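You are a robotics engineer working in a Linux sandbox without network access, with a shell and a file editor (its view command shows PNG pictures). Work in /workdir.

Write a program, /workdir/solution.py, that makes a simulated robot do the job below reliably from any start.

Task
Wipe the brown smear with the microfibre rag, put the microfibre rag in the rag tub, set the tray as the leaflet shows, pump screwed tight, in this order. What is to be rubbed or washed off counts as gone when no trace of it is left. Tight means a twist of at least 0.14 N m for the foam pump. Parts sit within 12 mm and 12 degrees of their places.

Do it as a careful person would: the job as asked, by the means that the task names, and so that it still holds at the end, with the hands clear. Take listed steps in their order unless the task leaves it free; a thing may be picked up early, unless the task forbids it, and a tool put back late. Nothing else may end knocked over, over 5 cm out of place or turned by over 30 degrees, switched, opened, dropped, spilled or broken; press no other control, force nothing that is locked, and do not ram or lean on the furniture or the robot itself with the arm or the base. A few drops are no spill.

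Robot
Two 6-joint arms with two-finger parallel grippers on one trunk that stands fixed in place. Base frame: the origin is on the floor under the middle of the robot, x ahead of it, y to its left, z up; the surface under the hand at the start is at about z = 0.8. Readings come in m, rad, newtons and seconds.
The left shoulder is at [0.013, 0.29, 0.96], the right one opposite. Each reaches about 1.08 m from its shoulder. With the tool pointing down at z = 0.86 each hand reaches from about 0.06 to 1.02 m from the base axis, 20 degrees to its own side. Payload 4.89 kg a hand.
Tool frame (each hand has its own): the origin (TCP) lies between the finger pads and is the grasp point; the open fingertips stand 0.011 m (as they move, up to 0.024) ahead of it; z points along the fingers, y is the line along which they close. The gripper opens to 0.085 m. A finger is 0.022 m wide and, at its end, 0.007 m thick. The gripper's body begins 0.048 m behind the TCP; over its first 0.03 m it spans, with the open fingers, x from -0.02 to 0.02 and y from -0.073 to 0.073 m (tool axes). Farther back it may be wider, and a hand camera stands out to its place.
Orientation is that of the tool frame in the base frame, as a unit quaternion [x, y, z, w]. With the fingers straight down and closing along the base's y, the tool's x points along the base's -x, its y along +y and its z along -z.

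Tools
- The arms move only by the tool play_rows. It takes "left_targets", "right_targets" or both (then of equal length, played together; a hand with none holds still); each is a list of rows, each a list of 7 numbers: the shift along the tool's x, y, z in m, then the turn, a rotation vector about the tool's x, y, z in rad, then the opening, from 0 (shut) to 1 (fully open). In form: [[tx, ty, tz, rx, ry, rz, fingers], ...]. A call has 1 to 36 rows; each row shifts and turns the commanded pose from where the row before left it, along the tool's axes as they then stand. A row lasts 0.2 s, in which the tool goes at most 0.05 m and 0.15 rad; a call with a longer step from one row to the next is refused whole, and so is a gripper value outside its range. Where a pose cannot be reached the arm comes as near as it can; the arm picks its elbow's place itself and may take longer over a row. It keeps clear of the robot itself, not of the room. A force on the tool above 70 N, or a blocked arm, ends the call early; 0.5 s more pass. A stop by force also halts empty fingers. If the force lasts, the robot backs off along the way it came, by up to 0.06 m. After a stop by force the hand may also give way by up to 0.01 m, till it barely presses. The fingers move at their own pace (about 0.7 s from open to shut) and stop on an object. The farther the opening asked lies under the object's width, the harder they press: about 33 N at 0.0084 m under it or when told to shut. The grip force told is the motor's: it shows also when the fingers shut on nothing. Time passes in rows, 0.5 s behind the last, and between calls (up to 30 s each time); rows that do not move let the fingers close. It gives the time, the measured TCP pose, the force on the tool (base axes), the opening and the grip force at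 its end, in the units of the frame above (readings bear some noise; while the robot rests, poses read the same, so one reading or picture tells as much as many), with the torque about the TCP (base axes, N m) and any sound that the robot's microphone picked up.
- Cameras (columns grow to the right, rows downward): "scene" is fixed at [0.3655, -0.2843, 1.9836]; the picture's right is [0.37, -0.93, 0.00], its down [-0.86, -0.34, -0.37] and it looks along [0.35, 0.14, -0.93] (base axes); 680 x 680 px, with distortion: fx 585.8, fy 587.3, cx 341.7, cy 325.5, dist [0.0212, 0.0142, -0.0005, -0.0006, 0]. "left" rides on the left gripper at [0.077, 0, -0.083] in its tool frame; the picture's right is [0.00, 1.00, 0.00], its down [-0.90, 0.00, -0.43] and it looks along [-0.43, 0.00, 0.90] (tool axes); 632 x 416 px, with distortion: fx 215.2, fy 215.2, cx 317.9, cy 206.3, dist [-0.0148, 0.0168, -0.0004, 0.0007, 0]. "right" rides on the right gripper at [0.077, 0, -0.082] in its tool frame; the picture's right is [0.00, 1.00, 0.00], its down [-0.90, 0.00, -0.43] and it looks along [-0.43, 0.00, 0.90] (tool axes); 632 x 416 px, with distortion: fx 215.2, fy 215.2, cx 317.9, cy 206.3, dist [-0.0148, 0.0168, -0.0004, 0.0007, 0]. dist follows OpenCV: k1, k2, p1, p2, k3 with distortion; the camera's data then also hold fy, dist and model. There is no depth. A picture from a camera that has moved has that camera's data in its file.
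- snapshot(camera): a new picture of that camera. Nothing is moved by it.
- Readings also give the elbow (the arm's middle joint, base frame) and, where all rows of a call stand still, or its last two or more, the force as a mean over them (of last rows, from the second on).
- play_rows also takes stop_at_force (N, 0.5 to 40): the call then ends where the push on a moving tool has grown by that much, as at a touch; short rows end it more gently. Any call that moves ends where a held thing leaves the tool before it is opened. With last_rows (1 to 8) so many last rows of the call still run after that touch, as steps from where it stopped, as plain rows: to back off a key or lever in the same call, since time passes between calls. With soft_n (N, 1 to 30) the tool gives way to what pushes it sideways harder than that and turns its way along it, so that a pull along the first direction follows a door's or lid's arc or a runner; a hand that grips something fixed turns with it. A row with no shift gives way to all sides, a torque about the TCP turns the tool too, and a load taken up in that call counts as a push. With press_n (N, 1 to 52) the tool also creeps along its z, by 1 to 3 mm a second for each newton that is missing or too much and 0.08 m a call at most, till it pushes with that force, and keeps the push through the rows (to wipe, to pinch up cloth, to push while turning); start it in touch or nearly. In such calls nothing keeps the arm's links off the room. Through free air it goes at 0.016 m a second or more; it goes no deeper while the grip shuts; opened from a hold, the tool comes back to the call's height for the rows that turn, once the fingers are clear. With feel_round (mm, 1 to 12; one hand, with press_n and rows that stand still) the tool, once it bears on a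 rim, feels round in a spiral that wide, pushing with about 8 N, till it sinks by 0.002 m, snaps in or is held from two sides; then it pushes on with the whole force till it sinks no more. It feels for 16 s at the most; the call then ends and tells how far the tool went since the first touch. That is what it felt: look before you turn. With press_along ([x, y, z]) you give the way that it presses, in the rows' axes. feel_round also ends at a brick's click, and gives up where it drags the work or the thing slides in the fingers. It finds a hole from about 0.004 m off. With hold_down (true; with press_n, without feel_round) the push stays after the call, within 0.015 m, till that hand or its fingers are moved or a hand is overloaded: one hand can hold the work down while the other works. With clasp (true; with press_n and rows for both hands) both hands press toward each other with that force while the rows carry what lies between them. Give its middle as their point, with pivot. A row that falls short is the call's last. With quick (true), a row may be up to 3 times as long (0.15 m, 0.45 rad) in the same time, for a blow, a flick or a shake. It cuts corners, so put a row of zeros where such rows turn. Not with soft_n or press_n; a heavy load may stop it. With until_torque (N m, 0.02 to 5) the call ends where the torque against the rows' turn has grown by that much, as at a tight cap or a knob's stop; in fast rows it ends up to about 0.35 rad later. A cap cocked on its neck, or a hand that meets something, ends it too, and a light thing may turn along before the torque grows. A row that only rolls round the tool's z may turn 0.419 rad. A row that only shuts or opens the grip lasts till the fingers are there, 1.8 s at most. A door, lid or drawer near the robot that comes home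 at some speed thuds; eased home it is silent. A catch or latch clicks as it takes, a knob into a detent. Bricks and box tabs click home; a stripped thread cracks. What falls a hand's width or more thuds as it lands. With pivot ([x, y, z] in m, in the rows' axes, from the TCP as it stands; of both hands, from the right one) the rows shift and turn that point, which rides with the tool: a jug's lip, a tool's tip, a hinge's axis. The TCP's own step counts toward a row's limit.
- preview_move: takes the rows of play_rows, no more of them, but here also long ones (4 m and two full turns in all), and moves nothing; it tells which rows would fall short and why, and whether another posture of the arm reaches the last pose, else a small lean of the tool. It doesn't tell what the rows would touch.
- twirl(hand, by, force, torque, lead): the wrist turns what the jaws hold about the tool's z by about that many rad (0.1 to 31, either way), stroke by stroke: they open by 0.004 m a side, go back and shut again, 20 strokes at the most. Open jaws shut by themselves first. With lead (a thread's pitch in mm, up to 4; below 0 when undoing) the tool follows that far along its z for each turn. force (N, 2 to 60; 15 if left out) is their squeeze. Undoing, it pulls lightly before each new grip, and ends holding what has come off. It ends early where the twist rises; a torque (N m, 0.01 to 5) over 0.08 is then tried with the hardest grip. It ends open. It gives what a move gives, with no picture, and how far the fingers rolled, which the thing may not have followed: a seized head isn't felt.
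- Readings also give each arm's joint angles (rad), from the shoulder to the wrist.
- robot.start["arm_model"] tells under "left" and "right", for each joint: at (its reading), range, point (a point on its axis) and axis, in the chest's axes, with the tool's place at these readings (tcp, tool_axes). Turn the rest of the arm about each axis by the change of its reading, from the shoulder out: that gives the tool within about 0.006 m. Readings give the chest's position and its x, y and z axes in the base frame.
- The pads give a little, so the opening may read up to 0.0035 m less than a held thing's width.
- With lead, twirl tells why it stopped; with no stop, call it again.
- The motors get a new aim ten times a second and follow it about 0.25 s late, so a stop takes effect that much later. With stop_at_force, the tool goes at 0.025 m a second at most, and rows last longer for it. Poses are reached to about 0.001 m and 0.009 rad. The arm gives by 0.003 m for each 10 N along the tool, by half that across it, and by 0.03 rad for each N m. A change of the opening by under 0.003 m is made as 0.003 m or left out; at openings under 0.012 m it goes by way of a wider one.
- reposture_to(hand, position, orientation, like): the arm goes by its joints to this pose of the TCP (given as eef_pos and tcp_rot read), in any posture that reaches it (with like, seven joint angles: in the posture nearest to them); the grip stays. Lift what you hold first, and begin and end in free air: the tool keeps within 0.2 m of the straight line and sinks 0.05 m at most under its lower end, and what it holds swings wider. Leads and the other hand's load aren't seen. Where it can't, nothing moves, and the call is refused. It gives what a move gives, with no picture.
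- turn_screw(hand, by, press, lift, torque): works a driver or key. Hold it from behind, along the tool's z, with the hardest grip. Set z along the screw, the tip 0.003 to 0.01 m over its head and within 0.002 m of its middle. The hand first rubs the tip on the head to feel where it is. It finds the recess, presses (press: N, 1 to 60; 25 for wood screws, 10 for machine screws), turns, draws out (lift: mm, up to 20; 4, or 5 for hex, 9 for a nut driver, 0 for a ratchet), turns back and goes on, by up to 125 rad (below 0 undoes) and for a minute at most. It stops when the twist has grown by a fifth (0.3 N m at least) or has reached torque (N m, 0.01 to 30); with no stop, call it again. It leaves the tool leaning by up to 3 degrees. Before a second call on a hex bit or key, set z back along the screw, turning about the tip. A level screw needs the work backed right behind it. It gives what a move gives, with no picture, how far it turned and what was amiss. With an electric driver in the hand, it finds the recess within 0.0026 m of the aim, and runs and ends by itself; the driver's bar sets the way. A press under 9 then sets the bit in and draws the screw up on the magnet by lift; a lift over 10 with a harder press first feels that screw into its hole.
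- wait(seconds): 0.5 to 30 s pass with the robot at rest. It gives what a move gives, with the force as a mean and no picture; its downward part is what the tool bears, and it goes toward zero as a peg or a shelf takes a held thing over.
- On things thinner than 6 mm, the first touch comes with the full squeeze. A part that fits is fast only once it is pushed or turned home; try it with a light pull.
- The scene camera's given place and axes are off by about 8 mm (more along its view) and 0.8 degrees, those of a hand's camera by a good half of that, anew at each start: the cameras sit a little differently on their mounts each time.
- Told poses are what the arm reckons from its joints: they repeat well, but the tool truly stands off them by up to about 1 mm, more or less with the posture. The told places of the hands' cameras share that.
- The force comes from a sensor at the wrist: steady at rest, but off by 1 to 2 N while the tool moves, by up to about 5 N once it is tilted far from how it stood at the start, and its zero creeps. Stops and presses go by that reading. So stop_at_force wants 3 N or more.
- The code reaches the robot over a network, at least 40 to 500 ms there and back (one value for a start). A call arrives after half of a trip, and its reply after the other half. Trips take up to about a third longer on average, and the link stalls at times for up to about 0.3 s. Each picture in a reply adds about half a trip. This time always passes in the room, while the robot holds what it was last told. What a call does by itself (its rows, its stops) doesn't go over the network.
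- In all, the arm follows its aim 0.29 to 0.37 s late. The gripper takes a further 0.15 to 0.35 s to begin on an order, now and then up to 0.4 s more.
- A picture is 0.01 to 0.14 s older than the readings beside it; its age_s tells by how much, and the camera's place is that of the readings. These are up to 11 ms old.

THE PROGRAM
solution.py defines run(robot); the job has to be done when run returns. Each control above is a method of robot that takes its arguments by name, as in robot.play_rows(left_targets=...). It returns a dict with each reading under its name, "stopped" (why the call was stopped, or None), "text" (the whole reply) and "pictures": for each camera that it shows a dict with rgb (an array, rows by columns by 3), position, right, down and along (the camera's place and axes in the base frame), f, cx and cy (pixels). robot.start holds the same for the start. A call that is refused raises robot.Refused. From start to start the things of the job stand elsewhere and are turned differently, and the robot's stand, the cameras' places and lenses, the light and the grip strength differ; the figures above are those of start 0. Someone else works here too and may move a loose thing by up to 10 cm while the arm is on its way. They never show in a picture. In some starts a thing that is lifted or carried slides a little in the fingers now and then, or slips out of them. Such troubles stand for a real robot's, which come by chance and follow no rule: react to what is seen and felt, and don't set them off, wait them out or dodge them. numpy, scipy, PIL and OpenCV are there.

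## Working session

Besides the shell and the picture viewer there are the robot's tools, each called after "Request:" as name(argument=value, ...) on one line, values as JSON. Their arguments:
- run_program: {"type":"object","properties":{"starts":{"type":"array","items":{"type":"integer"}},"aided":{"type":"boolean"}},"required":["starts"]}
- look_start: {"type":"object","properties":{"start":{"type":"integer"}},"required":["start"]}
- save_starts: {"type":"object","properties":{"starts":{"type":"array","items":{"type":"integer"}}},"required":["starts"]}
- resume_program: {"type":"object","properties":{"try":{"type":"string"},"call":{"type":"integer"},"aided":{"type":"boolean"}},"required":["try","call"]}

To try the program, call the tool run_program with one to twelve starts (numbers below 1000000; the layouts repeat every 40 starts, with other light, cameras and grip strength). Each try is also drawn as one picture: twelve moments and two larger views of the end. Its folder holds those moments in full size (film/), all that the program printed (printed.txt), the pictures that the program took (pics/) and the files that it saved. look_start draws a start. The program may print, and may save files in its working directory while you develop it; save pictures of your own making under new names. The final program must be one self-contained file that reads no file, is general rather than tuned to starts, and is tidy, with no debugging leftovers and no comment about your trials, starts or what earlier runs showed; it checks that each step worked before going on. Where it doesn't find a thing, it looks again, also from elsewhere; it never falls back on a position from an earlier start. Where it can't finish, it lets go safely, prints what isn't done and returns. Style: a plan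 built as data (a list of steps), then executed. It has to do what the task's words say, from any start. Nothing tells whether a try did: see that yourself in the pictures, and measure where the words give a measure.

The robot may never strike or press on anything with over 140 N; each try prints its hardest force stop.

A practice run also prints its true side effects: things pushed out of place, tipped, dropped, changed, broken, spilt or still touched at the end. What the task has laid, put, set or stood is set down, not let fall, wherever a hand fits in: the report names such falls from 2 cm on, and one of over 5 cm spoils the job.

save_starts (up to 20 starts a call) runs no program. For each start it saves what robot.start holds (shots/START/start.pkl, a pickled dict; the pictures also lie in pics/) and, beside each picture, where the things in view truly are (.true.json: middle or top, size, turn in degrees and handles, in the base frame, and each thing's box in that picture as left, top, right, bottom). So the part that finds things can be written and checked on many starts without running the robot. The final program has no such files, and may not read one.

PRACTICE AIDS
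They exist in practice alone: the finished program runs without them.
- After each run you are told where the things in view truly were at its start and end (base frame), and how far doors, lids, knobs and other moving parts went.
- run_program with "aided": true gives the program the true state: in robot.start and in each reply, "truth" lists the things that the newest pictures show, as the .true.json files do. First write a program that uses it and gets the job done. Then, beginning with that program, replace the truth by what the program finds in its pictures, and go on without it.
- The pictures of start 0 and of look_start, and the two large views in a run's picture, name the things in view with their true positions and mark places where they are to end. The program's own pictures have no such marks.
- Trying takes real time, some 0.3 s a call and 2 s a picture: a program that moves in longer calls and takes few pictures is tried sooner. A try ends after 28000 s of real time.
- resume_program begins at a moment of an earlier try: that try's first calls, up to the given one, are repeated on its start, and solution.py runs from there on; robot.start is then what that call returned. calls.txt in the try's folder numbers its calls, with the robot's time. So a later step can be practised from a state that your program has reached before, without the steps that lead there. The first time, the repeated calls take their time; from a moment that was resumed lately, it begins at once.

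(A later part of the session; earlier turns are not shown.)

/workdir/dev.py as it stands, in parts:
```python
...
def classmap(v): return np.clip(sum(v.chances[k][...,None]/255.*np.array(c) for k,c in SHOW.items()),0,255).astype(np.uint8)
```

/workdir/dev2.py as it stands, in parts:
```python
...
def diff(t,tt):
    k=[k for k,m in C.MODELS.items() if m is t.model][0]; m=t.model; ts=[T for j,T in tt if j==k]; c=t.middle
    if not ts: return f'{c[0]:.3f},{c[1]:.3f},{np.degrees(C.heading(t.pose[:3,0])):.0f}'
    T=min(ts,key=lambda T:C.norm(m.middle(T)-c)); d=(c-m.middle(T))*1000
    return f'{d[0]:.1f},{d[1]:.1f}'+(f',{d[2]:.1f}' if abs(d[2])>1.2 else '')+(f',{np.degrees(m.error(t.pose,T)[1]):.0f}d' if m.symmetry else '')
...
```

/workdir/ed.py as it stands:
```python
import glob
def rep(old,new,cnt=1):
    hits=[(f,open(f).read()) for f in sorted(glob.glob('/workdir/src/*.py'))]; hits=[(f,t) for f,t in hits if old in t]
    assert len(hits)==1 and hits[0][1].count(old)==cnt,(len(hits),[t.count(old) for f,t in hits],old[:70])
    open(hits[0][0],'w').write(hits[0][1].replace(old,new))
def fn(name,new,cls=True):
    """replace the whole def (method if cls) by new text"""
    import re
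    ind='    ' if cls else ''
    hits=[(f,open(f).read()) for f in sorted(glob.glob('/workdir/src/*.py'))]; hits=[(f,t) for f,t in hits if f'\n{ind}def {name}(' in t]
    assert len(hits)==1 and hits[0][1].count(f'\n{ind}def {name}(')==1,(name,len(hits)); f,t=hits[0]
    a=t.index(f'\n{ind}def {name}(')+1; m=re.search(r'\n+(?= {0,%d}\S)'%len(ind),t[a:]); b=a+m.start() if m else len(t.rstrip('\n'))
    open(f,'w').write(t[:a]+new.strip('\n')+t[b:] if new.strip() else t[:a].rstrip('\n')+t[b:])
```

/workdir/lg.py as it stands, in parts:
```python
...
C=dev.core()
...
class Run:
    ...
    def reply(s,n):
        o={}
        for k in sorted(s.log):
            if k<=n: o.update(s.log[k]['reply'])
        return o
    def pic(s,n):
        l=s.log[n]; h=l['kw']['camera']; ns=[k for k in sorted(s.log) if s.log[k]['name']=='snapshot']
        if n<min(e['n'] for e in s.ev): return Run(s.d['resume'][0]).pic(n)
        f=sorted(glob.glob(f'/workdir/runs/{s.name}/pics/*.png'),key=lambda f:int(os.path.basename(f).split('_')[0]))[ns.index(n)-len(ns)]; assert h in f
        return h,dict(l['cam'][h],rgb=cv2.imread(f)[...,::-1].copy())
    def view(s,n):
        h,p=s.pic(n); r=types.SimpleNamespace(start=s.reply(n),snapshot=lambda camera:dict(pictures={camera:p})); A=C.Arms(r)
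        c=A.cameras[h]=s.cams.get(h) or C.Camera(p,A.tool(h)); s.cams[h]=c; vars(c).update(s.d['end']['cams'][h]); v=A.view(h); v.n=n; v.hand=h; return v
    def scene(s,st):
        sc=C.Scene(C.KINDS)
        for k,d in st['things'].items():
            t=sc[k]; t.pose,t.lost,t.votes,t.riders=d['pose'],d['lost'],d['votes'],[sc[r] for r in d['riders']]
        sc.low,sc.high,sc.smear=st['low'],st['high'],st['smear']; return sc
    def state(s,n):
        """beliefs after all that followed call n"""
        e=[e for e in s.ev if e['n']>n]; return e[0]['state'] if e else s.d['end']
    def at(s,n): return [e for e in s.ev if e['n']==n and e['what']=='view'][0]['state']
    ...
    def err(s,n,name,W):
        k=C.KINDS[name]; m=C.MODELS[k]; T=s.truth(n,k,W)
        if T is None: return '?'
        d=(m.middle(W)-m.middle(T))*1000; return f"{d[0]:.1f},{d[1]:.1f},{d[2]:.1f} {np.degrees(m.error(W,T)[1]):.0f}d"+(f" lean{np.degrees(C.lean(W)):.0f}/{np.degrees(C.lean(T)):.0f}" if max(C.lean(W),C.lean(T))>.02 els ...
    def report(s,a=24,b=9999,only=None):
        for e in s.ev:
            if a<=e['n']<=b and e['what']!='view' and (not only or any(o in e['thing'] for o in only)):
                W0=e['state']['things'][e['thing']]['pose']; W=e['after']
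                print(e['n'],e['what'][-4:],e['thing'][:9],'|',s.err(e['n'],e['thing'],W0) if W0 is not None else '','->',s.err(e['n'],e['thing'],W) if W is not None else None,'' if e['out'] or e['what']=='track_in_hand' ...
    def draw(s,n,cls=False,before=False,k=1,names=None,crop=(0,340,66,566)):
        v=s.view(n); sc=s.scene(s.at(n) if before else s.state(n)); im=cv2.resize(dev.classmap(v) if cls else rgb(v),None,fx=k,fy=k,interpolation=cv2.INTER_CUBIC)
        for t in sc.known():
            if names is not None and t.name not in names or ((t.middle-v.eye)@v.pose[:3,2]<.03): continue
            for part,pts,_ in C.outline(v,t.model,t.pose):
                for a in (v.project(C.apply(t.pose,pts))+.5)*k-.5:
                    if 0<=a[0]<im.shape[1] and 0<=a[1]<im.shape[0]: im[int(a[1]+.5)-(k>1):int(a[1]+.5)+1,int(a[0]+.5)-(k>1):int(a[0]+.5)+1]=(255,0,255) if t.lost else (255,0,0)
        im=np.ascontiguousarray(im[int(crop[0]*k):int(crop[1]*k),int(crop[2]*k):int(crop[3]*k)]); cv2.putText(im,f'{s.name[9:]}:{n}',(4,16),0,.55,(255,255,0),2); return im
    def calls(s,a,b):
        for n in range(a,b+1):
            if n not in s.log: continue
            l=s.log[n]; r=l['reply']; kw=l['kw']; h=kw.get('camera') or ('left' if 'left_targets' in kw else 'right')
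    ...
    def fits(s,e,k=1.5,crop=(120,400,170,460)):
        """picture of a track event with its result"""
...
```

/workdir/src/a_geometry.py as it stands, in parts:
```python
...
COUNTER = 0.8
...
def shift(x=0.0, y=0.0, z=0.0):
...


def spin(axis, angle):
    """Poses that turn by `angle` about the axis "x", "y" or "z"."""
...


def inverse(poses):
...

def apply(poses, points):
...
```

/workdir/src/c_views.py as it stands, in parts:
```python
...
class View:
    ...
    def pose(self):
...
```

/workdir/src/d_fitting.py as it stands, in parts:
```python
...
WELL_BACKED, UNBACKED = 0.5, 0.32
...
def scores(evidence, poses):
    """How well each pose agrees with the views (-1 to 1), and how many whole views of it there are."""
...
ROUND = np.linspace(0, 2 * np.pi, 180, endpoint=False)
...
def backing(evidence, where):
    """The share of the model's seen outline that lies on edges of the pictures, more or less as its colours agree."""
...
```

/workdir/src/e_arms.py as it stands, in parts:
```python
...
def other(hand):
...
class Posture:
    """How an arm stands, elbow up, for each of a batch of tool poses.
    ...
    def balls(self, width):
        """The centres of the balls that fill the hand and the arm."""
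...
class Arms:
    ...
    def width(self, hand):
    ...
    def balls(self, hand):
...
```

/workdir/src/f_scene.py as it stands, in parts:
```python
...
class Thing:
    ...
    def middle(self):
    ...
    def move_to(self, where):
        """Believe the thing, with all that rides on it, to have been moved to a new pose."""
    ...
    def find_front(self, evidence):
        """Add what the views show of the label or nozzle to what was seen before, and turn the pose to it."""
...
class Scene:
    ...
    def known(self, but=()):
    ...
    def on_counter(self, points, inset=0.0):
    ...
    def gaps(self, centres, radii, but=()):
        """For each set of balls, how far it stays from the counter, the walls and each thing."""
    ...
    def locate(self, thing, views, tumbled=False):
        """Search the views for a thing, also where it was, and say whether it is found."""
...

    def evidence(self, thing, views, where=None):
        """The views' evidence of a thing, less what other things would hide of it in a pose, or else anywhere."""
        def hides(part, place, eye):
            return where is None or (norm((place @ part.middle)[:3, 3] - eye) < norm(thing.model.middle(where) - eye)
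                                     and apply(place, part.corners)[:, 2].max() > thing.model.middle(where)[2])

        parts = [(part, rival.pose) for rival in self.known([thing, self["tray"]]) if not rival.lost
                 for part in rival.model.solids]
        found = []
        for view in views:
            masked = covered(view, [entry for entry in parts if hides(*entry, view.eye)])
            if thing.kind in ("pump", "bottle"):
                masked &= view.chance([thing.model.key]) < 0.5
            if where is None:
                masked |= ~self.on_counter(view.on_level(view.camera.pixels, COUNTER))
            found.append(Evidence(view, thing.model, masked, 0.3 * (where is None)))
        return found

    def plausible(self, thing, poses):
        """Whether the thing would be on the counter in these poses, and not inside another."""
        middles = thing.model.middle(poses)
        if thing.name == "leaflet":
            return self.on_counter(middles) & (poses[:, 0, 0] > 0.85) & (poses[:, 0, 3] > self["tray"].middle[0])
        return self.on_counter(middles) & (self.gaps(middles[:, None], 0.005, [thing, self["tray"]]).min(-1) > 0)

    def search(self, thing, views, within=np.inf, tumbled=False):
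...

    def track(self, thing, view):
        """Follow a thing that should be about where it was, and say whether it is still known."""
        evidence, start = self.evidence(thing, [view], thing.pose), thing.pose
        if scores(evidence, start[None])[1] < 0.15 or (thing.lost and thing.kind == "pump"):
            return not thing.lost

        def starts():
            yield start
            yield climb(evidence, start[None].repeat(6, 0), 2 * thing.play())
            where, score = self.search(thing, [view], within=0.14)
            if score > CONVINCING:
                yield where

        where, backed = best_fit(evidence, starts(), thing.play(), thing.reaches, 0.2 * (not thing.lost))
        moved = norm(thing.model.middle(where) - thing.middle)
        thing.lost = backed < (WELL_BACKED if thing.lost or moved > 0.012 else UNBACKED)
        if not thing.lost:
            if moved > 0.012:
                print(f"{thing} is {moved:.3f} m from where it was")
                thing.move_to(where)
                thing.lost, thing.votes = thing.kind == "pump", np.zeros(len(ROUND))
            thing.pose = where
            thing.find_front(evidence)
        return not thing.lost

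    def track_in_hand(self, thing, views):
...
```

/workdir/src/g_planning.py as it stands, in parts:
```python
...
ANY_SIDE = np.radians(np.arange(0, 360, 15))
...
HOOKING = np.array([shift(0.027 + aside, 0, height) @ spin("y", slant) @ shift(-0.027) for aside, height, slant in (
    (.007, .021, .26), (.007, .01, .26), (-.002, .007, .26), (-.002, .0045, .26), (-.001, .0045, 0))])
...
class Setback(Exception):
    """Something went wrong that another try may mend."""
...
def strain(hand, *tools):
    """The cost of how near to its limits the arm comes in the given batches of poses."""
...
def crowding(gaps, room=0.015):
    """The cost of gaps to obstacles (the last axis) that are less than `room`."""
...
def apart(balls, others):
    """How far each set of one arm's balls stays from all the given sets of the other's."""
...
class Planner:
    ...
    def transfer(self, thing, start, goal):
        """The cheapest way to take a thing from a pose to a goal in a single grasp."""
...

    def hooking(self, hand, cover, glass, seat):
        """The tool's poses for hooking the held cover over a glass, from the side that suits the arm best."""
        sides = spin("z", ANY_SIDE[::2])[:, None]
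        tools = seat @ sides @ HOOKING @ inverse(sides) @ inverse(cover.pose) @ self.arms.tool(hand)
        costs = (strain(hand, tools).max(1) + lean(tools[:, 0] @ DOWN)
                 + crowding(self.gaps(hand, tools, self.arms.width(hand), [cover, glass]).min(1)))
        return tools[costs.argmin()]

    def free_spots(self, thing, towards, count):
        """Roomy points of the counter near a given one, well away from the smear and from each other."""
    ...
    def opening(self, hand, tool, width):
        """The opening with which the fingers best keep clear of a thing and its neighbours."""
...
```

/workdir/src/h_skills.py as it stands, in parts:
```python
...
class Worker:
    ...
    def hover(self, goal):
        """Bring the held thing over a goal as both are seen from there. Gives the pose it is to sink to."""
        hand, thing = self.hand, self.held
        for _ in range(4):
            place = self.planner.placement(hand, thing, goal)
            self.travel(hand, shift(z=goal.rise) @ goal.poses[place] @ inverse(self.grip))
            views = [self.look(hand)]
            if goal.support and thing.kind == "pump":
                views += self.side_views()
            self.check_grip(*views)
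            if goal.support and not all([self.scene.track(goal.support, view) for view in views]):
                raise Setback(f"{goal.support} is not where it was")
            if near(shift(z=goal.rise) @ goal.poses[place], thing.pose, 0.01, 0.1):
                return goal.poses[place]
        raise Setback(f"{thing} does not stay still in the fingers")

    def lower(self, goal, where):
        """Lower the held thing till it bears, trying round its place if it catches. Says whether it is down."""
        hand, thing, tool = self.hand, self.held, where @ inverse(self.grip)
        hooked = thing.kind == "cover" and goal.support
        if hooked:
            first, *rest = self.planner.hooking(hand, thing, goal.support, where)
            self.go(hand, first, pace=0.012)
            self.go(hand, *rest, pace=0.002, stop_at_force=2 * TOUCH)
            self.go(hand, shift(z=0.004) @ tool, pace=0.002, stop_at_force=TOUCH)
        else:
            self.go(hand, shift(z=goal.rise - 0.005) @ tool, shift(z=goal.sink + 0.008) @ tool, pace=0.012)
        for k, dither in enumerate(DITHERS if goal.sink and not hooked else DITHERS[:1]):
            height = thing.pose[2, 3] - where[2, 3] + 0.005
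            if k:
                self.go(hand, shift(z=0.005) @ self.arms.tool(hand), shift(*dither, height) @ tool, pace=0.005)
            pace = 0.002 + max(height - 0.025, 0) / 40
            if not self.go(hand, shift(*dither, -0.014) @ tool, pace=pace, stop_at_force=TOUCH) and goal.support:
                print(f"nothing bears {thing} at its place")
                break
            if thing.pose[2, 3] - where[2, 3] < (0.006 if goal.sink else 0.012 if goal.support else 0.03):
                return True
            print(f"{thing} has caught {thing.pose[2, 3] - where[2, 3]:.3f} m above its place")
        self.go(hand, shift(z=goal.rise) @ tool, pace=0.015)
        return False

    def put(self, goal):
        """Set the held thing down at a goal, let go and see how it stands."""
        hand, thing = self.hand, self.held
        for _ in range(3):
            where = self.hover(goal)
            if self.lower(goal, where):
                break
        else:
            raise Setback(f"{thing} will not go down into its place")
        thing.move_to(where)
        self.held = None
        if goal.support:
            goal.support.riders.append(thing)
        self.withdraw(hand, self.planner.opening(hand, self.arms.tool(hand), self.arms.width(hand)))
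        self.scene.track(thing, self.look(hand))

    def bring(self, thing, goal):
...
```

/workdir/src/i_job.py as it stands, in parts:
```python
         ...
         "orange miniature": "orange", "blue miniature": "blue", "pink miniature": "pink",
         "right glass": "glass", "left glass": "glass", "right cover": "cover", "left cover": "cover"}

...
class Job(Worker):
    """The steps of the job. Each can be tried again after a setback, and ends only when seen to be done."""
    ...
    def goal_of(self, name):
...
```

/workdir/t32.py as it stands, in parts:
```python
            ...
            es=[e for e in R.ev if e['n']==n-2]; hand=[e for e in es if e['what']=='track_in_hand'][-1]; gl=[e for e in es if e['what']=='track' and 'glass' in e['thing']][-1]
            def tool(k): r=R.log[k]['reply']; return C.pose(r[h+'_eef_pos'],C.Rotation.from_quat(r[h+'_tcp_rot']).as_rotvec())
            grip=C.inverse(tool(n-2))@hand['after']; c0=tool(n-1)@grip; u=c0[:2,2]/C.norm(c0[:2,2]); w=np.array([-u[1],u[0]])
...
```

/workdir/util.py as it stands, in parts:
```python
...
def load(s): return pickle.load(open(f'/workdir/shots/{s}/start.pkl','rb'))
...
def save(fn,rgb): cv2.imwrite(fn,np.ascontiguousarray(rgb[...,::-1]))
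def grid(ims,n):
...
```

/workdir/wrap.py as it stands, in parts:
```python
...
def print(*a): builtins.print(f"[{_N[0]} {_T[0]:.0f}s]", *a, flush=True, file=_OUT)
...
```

```bash
cd /workdir && export OMP_NUM_THREADS=1; sed -i "s/def tool(k): r=R.log\[k\]\['reply'\]/def tool(k): r=R.reply(k)/" t32.py; python t32.py 024 026 027 028 > /tmp/h.txt; grep -c . /tmp/h.txt; grep '<<<' /tmp/h.txt; awk '{print $1}' /tmp/h.txt | uniq -c; awk '{printf "%s/%s/%s/%s/%s ", $1,$5,$7,$11,$18}' /tmp/h.txt
```

```text
75
y0.2 1052 283 along 1.8 lat 0.8 z -0.8 res 6.8 true 38 tilt 10 F 1 x1 <<<
y0.3 1052 289 along -0.7 lat -0.5 z -2.1 res 9.1 true 36 tilt 11 F 4 x1 <<<
y0.7 1042 317 along 0.0 lat -1.5 z 1.6 res 5.2 true 6 tilt 0 F 0 x1 <<<
y0.9 1025 268 along 1.2 lat -0.5 z 0.9 res -1.6 true 6 tilt 0 F 5 x0 <<<
y1.0 1052 267 along 0.2 lat 1.9 z 1.8 res 4.5 true 7 tilt 0 F 6 x0 <<<
y1.0 1013 272 along 0.0 lat 2.4 z 1.1 res 9.6 true 41 tilt 0 F 2 x0 <<<
      7 y0.0
      4 y0.2
     10 y0.3
     14 y0.5
     10 y0.7
     14 y0.9
     16 y1.0
y0.0/-0.5/-0.6/0.7/x-1 y0.0/1.7/-0.1/0.6/x1 y0.0/1.9/1.0/5.3/x1 y0.0/-0.2/-0.1/2.0/x1 y0.0/-0.6/0.3/1.6/x-1 y0.0/0.0/0.2/2.1/x1 y0.0/-0.3/0.4/0.8/x1 y0.2/-0.3/0.5/0.0/x-1 y0.2/-1.7/-0.5/0.3/x1 y0.2/1.8/0.8/6.8/x1 y0.2/-1.6/0.0/0.5/x-1 y0.3/-1.2/0.3/0.7/x-1 y0.3/0.5/0.5/-0.1/x1 y0.3/-2.6/0.9/-0.2/x-1 y0.3/-0.6/0.4/1.6/x-1 y0.3/3.6/1.3/10.2/x1 y0.3/-0.6/-0.7/2.0/x1 y0.3/1.0/-0.6/0.8/x1 y0.3/-0.7/-0.5/9.1/x1 y0.3/1.8/1.1/3.4/x1 y0.3/-1.4/1.0/0.2/x-1 y0.5/-1.2/-1.3/0.3/x-1 y0.5/1.5/0.9/5.7/x1 y0.5/-1.8/0.6/1.0/x-1 y0.5/-0.9/-0.9/0.2/x-1 y0.5/1.1/-0.2/1.1/x1 y0.5/0.8/1.4/5.8/x1 y0.5/-0.1/0.5/1.8/x-1 y0.5/-2.3/1.6/-0.3/x-1 y0.5/-1.8/0.8/-0.7/x-1 y0.5/-0.1/0.7/1.8/x1 y0.5/1.1/0.7/3.2/x1 y0.5/-1.0/-1.2/1.5/x1 y0.5/0.2/0.0/1.5/x1 y0.5/1.5/1.1/4.9/x1 y0.7/0.6/0.1/0.6/x1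 y0.7/0.8/-0.1/0.0/x1 y0.7/0.0/-1.5/5.2/x1 y0.7/2.1/-1.8/0.4/x1 y0.7/0.9/0.9/-0.4/x1 y0.7/1.0/-1.2/-0.3/x1 y0.7/-0.9/1.1/0.8/x-1 y0.7/0.2/1.2/0.3/x1 y0.7/-0.5/-0.7/2.2/x-1 y0.7/-1.3/1.7/-0.7/x-1 y0.9/0.2/0.2/1.4/x0 y0.9/0.4/0.5/0.6/x1 y0.9/-1.1/1.7/0.4/x-1 y0.9/0.4/0.2/1.2/x1 y0.9/-0.7/0.3/0.3/x-1 y0.9/-1.1/0.3/0.8/x-0 y0.9/-1.6/2.1/5.0/x-0 y0.9/0.9/1.2/0.5/x0 y0.9/0.3/-0.2/1.2/x0 y0.9/1.2/-0.5/-1.6/x0 y0.9/0.5/1.0/2.3/x0 y0.9/-0.8/1.6/-0.5/x-0 y0.9/-0.5/1.6/0.4/x-0 y0.9/-1.1/1.1/0.4/x-0 y1.0/0.5/-1.5/0.3/x0 y1.0/1.5/-1.7/-4.9/x0 y1.0/-0.2/0.4/0.5/x-0 y1.0/0.8/-1.5/1.7/x0 y1.0/-0.3/2.0/0.5/x-0 y1.0/0.8/1.3/0.3/x0 y1.0/0.2/1.9/4.5/x0 y1.0/-0.4/1.2/1.0/x-0 y1.0/0.1/0.4/1.8/x0 y1.0/-0.8/0.2/0.9/x0 y1.0/-0.2/-0.8/-0.0/x-0 y1.0/-0.1/0.5/0.9/x-0 y1.0/0.4/1.8/-0.1/x-0 y1.0/-0.2/0.6/0.3/x0 y1.0/0.3/1.8/-0.2/x0 y1.0/0.0/2.4/9.6/x0 
```

```bash
cd /workdir && export OMP_NUM_THREADS=1; python - <<'E'
from ed import *
fn('hooking','''
    def hooking(self, hand, cover, glass, seat):
        """The tool's poses for hooking the held cover over a glass, best on the side away from the camera."""
        sides = spin("z", ANY_SIDE[::2])[:, None]
        tools = seat @ sides @ HOOKING @ inverse(sides) @ inverse(cover.pose) @ self.arms.tool(hand)
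        costs = (strain(hand, tools).max(1) + np.sum((seat @ sides)[:, 0, :3, 0] * tools[:, -1, :3, 0], -1)
                 + crowding(self.gaps(hand, tools, self.arms.width(hand), [cover, glass]).min(1)))
        return tools[costs.argmin()]
''')
rep('''        hooked = thing.kind == "cover" and goal.support
''','''        hooked = thing.kind == "cover" and goal.support
        slack = 0.03 if not goal.support else 0.012 if not goal.sink else 0.0085 if thing.kind == "pump" else 0.006
''')
rep('''< (0.006 if goal.sink else 0.012 if goal.support else 0.03):''','''< slack:''')
E
sed -n 1,200p runs/028_start1046/out.txt | awk -F'[][ ]' '$2>=295 && $2<=330'; sed -n 1,200p runs/028_start1042/out.txt | awk -F'[][ ]' '$2<=70 || $2>=280 && $2<=330';  python - <<'E'
from lg import *
R=Run('028_start1042'); R.report(0,70,['pump']); R.report(285,300,['right glass'])
ns=[n for n in sorted(R.log) if 0<=n<=44 and R.log[n]['name']=='snapshot']; print(ns)
save('v/a.png',grid([R.draw(n,names=['pump','bottle','dish'],k=.85) for n in [4,6,8]+ns[10:16]],3))
E
```

```text
[306 686s] done: put the block in its place
[309 691s] setback (put the orange miniature in its place): no free way for the right hand
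[309 691s] setback (put the orange miniature in its place): no free way for the right hand
[312 704s] take orange miniature right cost 2.05 w 0.027 tilt 40 roll 2.8 to the block
[322 732s] the orange miniature has caught 0.014 m above its place
[327 741s] done: put the orange miniature in its place
[44 98s] setback (find the things): the pump is nowhere to be seen
[67 141s] done: find the things
[70 170s] take right cover left cost 0.24 w 0.058 tilt 0 roll 0.0 to None
[283 646s] done: put the left glass in its place
[286 654s] take right cover right cost 0.41 w 0.058 tilt 0 roll -0.6 to the right glass
[293 666s] setback (put the right cover in its place): the right glass is not where it was
[308 691s] take right cover right cost 0.30 w 0.058 tilt 0 roll 1.6 to the right glass
[324 717s] take right cover right cost 1.54 w 0.058 tilt 4 roll 1.2 to the right glass
24 cate pump |  -> None LOST
26 cate pump |  -> 287.3,251.8,-7.7 107d lean78/90 LOST
28 rack pump | 287.3,251.8,-7.7 107d lean78/90 -> 287.3,251.8,-7.7 107d lean78/90 LOST
28 cate pump | 287.3,251.8,-7.7 107d lean78/90 -> 287.4,260.1,0.3 175d lean78/90 LOST
31 cate pump | 287.4,260.1,0.3 175d lean78/90 -> 286.9,259.3,-3.0 164d lean78/90 LOST
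33 cate pump | 286.9,259.3,-3.0 164d lean78/90 -> 287.3,251.8,-7.7 107d lean78/90 LOST
35 cate pump | 287.3,251.8,-7.7 107d lean78/90 -> 287.3,251.8,-7.7 107d lean78/90 LOST
38 cate pump | 287.3,251.8,-7.7 107d lean78/90 -> 287.3,251.8,-7.7 107d lean78/90 LOST
40 cate pump | 287.3,251.8,-7.7 107d lean78/90 -> 287.3,251.8,-7.7 107d lean78/90 LOST
42 cate pump | 287.3,251.8,-7.7 107d lean78/90 -> 287.3,251.8,-7.7 107d lean78/90 LOST
44 cate pump | 287.3,251.8,-7.7 107d lean78/90 -> 287.3,251.8,-7.7 107d lean78/90 LOST
67 cate pump | 287.3,251.8,-7.7 107d lean78/90 -> 0.6,0.7,0.1 30d lean91/90 
293 rack right gla | -1.2,0.4,-0.5 0d -> -1.2,0.4,-0.5 0d LOST
[2, 4, 7, 9, 12, 15, 17, 19, 22, 24, 26, 28, 31, 33, 35, 38, 40, 42, 44]Traceback (most recent call last):
  File "<stdin>", line 4, in <module>
  File "/workdir/lg.py", line 44, in draw
    v=s.view(n); sc=s.scene(s.at(n) if before else s.state(n)); im=cv2.resize(dev.classmap(v) if cls else rgb(v),None,fx=k,fy=k,interpolation=cv2.INTER_CUBIC)
  File "/workdir/lg.py", line 20, in view
    h,p=s.pic(n); r=types.SimpleNamespace(start=s.reply(n),snapshot=lambda camera:dict(pictures={camera:p})); A=C.Arms(r)
        ~~~~~^^^
  File "/workdir/lg.py", line 15, in pic
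    l=s.log[n]; h=l['kw']['camera']; ns=[k for k in sorted(s.log) if s.log[k]['name']=='snapshot']
                  ~~~~~~~^^^^^^^^^^
KeyError: 'camera'
```

View /workdir/v/a.png

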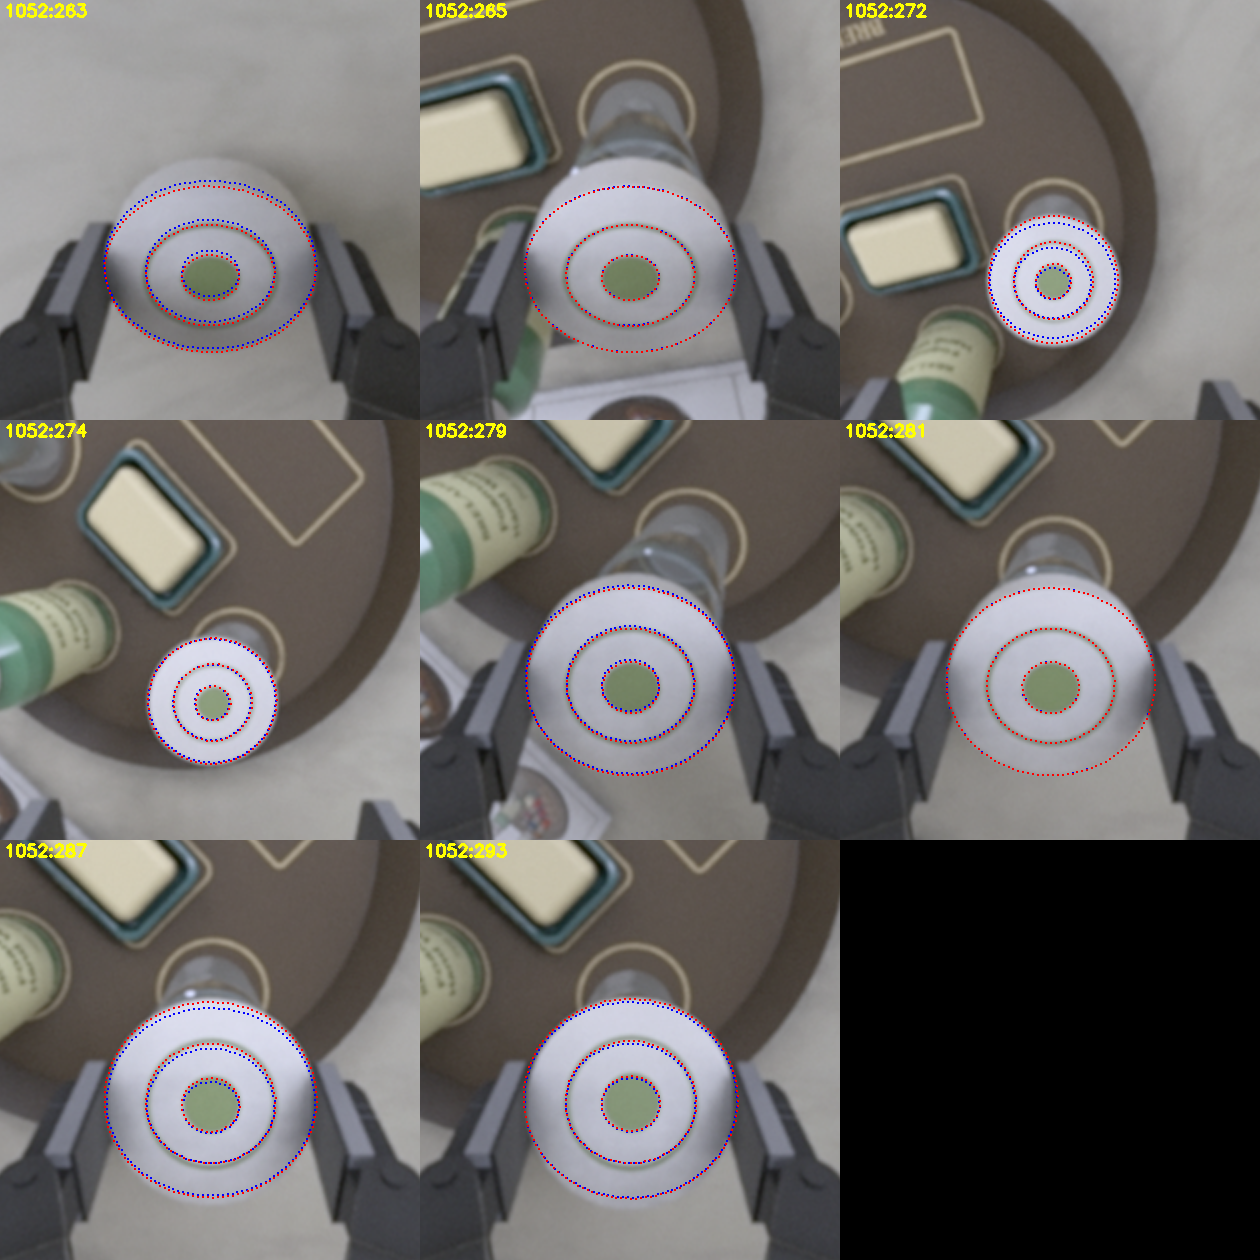

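```bash
cd /workdir && export OMP_NUM_THREADS=1; python - <<'E'
from lg import *
R=Run('028_start1042')
ims=[R.draw(n,names=['pump','bottle','dish'],k=1.6,crop=(20,280,190,450)) for n in [4,7,9]]+[R.draw(n,cls=True,names=[],k=1.6,crop=(20,280,190,450)) for n in [4,7,9]]
save('v/a.png',grid(ims,3))
ims=[R.draw(n,names=['pump','bottle','dish'],k=.7,crop=(0,416,16,616)) for n in [26,28,31,33,35,38]]
save('v/b.png',grid(ims,3))
E
```

```text
(no output)
```

View /workdir/v/a.png

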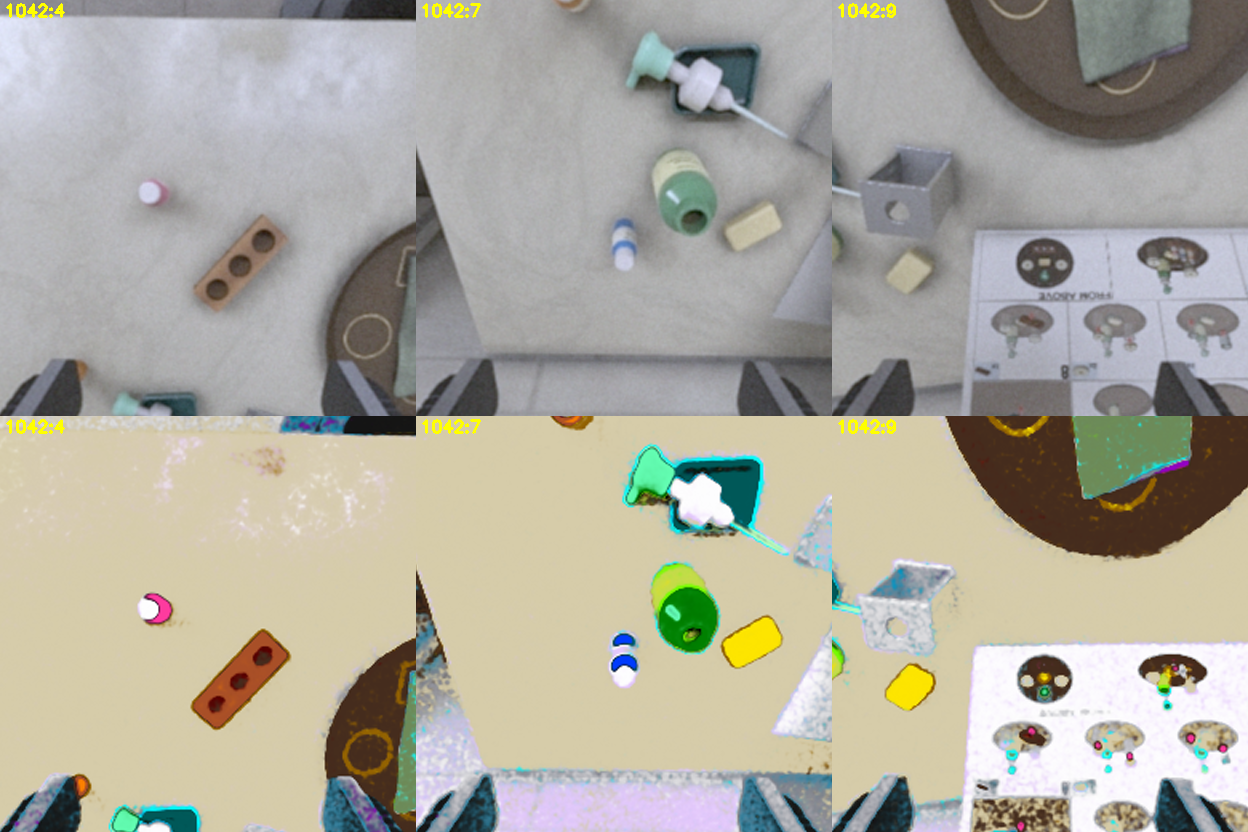

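View /workdir/v/b.png

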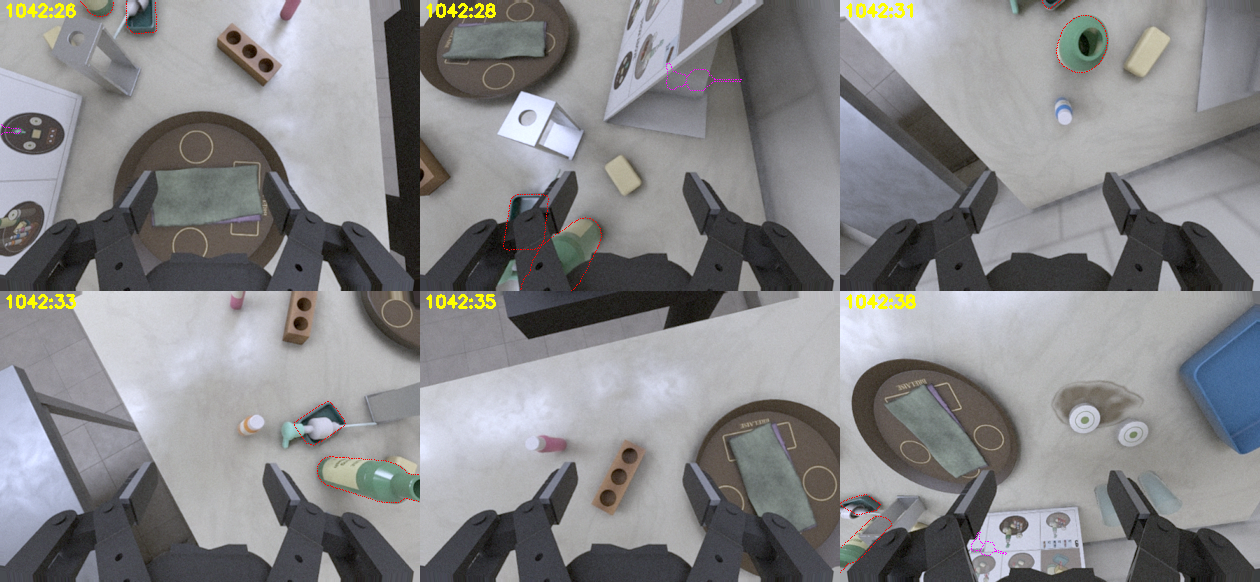

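```bash
cd /workdir && export OMP_NUM_THREADS=1; python - <<'E'
from ed import *
rep('''    def evidence(self, thing, views, where=None):
''','''    def rivals(self, thing):
        """The things that may hide a thing or take up its place. The pump may lie across flat ones."""
        return [rival for rival in self.known([thing, self["tray"]])
                if not rival.lost and (thing.kind != "pump" or rival.middle[2] > COUNTER + 0.02)]

    def evidence(self, thing, views, where=None):
''')
rep('''        parts = [(part, rival.pose) for rival in self.known([thing, self["tray"]]) if not rival.lost
                 for part in rival.model.solids]
''','''        parts = [(part, rival.pose) for rival in self.rivals(thing) for part in rival.model.solids]
''')
rep('''        return self.on_counter(middles) & (self.gaps(middles[:, None], 0.005, [thing, self["tray"]]).min(-1) > 0)
''','''        harmless = self.known(self.rivals(thing))
        return self.on_counter(middles) & (self.gaps(middles[:, None], 0.005, harmless).min(-1) > 0)
''')
E
cat t14.py | head -40; python - <<'E'
from lg import *
R=Run('028_start1042')
e=[e for e in R.ev if e['n']==24 and e.get('thing')=='pump'][0]; vs=[R.view(n) for n in [2,4,7,9,12,15,17,19,22,24]]
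for k in range(4):
    sc=R.scene(e['state']); t=sc['pump']; print(sc.locate(t,vs), t.pose is not None and R.err(24,'pump',t.pose))
v=[R.view(33)]
for k in range(4):
    sc=R.scene(R.at(33)); t=sc['pump']; print(sc.locate(t,v,tumbled=True), t.pose is not None and R.err(24,'pump',t.pose))
e=[e for e in R.ev if e['n']==293 and e.get('thing')=='right glass'][0]; sc=R.scene(e['state']); t=sc['right glass']; v=R.view(293)
ev=sc.evidence(t,[v],t.pose); print(C.scores(ev,t.pose[None]),C.backing(ev,t.pose),sc.track(t,v))
save('v/a.png',grid([R.fits(e,2,(100,340,200,440)),cv2.resize(dev.classmap(v)[100:340,200:440]*ev[0].seen[100:340,200:440,None],None,fx=2,fy=2)],2))
E
```

```text
import sys; a=sys.argv[1]; sys.argv=sys.argv[:1]
from mock import *
def why(s,hand,end,load,but):
    start=s.arms.tool(hand); width=max(s.arms.opening[hand],min(s.arms.width(hand),.085)); radii=np.r_[C.BALL_RADII,load[:,3]]
    ways=s.ways(hand,start,end,200); P=C.Posture(hand,ways); balls=P.balls(width)
    gaps=np.concatenate([s.scene.gaps(np.concatenate([balls,C.apply(ways,load[:,:3])],-2),radii,but),C.apart(balls,s.arms.balls(C.other(hand)))[...,None]/2-.012],-1)
    least=np.minimum(gaps[:,:1],gaps[:,-1:]).clip(max=.012)-.003
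    names=['counter','back','left']+[t.name for t in s.scene.known(but)]+['arm']
    print(hand,'from',start[:3,3].round(2),start[:3,2].round(2),'roll %.1f'%P.roll[0,0],'to',end[:3,3].round(2),end[:3,2].round(2),'roll %.1f'%P.roll[0,-1],'ease',P.ease[0,[0,-1]].round(2))
    print(' blocked:',{n:round(float(b),2) for n,b in zip(names,(gaps<=least).any(1).mean(0)) if b>0},'ease',(P.ease<=P.ease[0,0].clip(max=0)-.1).any(1).mean(),'roll',(np.abs(np.diff(P.roll))>=1.5).any(1).mean())
    print(' ease',P.ease[5].round(1)); print(' span',P.span[5].round(2))
rt=C.Planner.route
def rt2(s,hand,end,load=C.NO_LOAD,but=()):
    try: return rt(s,hand,end,load,but)
    except C.Setback: why(s,hand,end,load,but); raise
C.Planner.route=rt2
if __name__=='__main__':
  for s in eval(a):
    NOTE.clear(); j=make(s); C.TRIES=1; print(s)
    for st in C.PLAN[1:]:
        if not C.carry_out(j,st): break
    print([n for n in NOTE if 'setback' in n or 'pump' in n])
True 0.1,-0.5,1.1 33d lean91/90
True 0.0,0.2,1.2 35d lean91/90
True 0.5,0.2,1.0 33d lean91/90
True 0.1,0.4,1.2 35d lean91/90
True 2.0,2.6,-2.4 24d lean93/90
True 1.8,2.0,-2.1 22d lean93/90
True 2.0,2.6,-2.4 24d lean93/90
True 2.2,3.0,-2.6 26d lean93/90
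(array([-0.3695]), array([0.3844])) 0.14046061568432208 False
```

View /workdir/v/a.png

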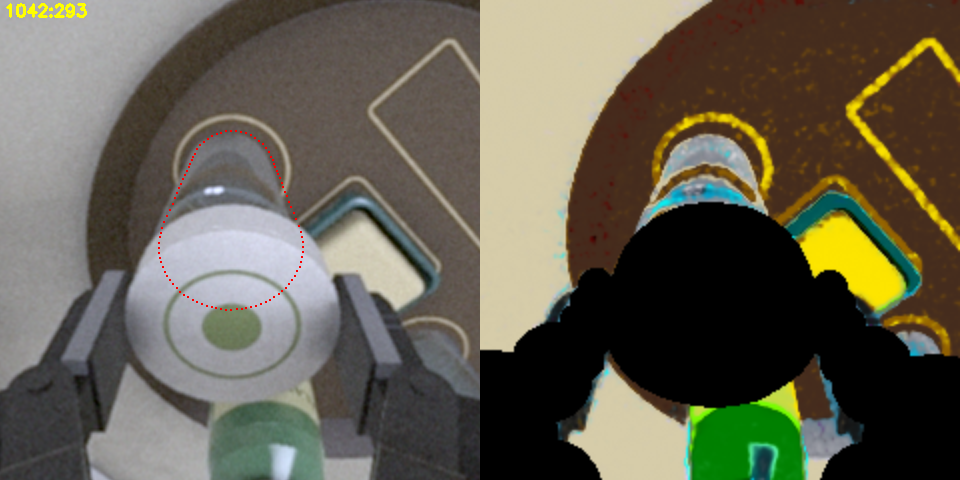

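```bash
cd /workdir && export OMP_NUM_THREADS=1; python - <<'E'
from ed import *
rep('''    def track(self, thing, view):
        """Follow a thing that should be about where it was, and say whether it is still known."""
        evidence, start = self.evidence(thing, [view], thing.pose), thing.pose
        if scores(evidence, start[None])[1] < 0.15 or (thing.lost and thing.kind == "pump"):
''','''    def track(self, thing, view, glimpse=0.0):
        """Follow a thing that should be about where it was, and say whether it is still known.

        A view that would show less of it than the share `glimpse` is not enough to give it up.
        """
        evidence, start = self.evidence(thing, [view], thing.pose), thing.pose
        sight = scores(evidence, start[None])[1][0]
        if sight < 0.15 or (thing.lost and thing.kind == "pump"):
''')
rep('''        thing.lost = backed < (WELL_BACKED if thing.lost or moved > 0.012 else UNBACKED)
        if not thing.lost:
            if moved > 0.012:
                print(f"{thing} is {moved:.3f} m from where it was")
                thing.move_to(where)
                thing.lost, thing.votes = thing.kind == "pump", np.zeros(len(ROUND))
            thing.pose = where
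            thing.find_front(evidence)
        return not thing.lost
''','''        if backed < (WELL_BACKED if thing.lost or moved > 0.012 else UNBACKED):
            thing.lost = thing.lost or sight > glimpse
            return not thing.lost
        if moved > 0.012:
            print(f"{thing} is {moved:.3f} m from where it was")
            thing.move_to(where)
            thing.votes = np.zeros(len(ROUND))
        thing.pose, thing.lost = where, moved > 0.012 and thing.kind == "pump"
        thing.find_front(evidence)
        return not thing.lost
''')
rep('''all([self.scene.track(goal.support, view) for view in views])''','''all([self.scene.track(goal.support, view, 0.5) for view in views])''')
rep('''        else:
            raise Setback(f"{thing} will not go down into its place")
''','''        else:
            if goal.support:
                goal.support.lost = True
            raise Setback(f"{thing} will not go down into its place")
''')
E
cat > t33.py <<'E'
import sys
from lg import *
def job_at(R,n):
    st=R.state(n-1) if not [e for e in R.ev if e['n']==n and e['what']=='view'] else R.at(n)
    j=C.Job(types.SimpleNamespace(start=R.reply(n),Refused=Exception)); j.scene=j.planner.scene=R.scene(st); j.arms.opening=dict(st['opening'])
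    for k,v in st['job'].items(): setattr(j,k,j.scene[v] if k=='held' and v else v)
    return j
def why(s,hand,end,load=C.NO_LOAD,but=()):
    start=s.arms.tool(hand); width=max(s.arms.opening[hand],min(s.arms.width(hand),.085)); radii=np.r_[C.BALL_RADII,load[:,3]]
    ways=s.ways(hand,start,end,200); P=C.Posture(hand,ways); balls=P.balls(width)
    gaps=np.concatenate([s.scene.gaps(np.concatenate([balls,C.apply(ways,load[:,:3])],-2),radii,but),C.apart(balls,s.arms.balls(C.other(hand)))[...,None]/2-.012],-1)
    least=np.minimum(gaps[:,:1],gaps[:,-1:]).clip(max=.012)-.003
    names=['counter','back','left']+[t.name for t in s.scene.known(but)]+['arm']
    print(hand,'from',start[:3,3].round(2),start[:3,2].round(2),'roll %.1f'%P.roll[0,0],'to',end[:3,3].round(2),end[:3,2].round(2),'roll %.1f'%P.roll[0,-1],'ease',P.ease[0,[0,-1]].round(2))
    print(' blocked:',{n:round(float(b),2) for n,b in zip(names,(gaps<=least).any(1).mean(0)) if b>0},'ease',(P.ease<=P.ease[0,0].clip(max=0)-.1).any(1).mean(),'roll',(np.abs(np.diff(P.roll))>=1.5).any(1).mean())
    print(' ease',P.ease[0].round(1)); print(' span',P.span[0].round(2)); print(' roll',P.roll[0].round(1))
E
python - <<'E'
from t33 import *
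R=Run('028_start1046'); R.calls(305,313); j=job_at(R,309); t=j.scene['orange miniature']
j.scene.track(t,R.view(309)); tr=j.planner.transfer(t,t.pose,j.goal_of('orange miniature')); print(tr.cost)
why(j.planner,'right',t.pose@tr.grasp@C.shift(z=-.085))
E
```

```text
305 r 4 op0.0638 [0.7318, -0.0262, 0.9176] w 0.064 g 0.1 F [-0.6, 0.4, -0.2] 
306 snap right
307 r 15 op0.0638 [0.9425, -0.1591, 0.9537] w 0.064 g 0.0 F [-1.0, -0.3, 3.0] 
308 snap right
309 snap right
310 r 36 op0.0530 [0.75, -0.3299, 0.9431] w 0.0532 g 0.1 F [-2.4, 1.4, -0.4] 
311 r 10 op0.0530 [1.0252, -0.3219, 0.9334] w 0.0532 g 0.0 F [-2.5, 0.6, 1.0] 
312 snap right
313 r 3 op0.0530 [1.0374, -0.3187, 0.9171] w 0.0532 g 0.0 F [-2.4, 0.7, 1.2] 
2.048656129990984
right from [ 0.94 -0.16  0.95] [ 0.6  -0.6  -0.53] roll -2.3 to [ 1.03 -0.32  0.93] [ 0.6   0.24 -0.77] roll 2.8 ease [1.   0.83]
 blocked: {'back': 0.52, 'leaflet': 0.21, 'pump': 0.03} ease 1.0 roll 0.0
 ease [ 1.   1.   1.   1.   1.   0.9 -0.5 -2.2 -3.8 -5.3 -6.6 -7.5 -8.2 -8.6 -8.8 -8.7 -8.3 -7.7 -6.9 -5.9 -4.7 -3.4 -2.  -0.8  0.3  1.   1.   1.   0.8  0.8  0.8  0.8  0.8]
 span [0.75 0.75 0.75 0.75 0.75 0.78 0.83 0.88 0.93 0.97 1.01 1.04 1.06 1.07 1.07 1.07 1.06 1.04 1.02 0.99 0.95 0.91 0.87 0.83 0.8  0.77 0.76 0.74 0.74 0.74 0.74 0.74 0.74]
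 roll [-2.3 -2.3 -2.3 -2.3 -2.3 -2.  -1.6 -1.3 -1.  -0.8 -0.6 -0.4 -0.3 -0.2 -0.1  0.   0.1  0.3  0.4  0.6  0.7  1.   1.2  1.5  1.8  2.1  2.3  2.5  2.8  2.8  2.8  2.8  2.8]
```

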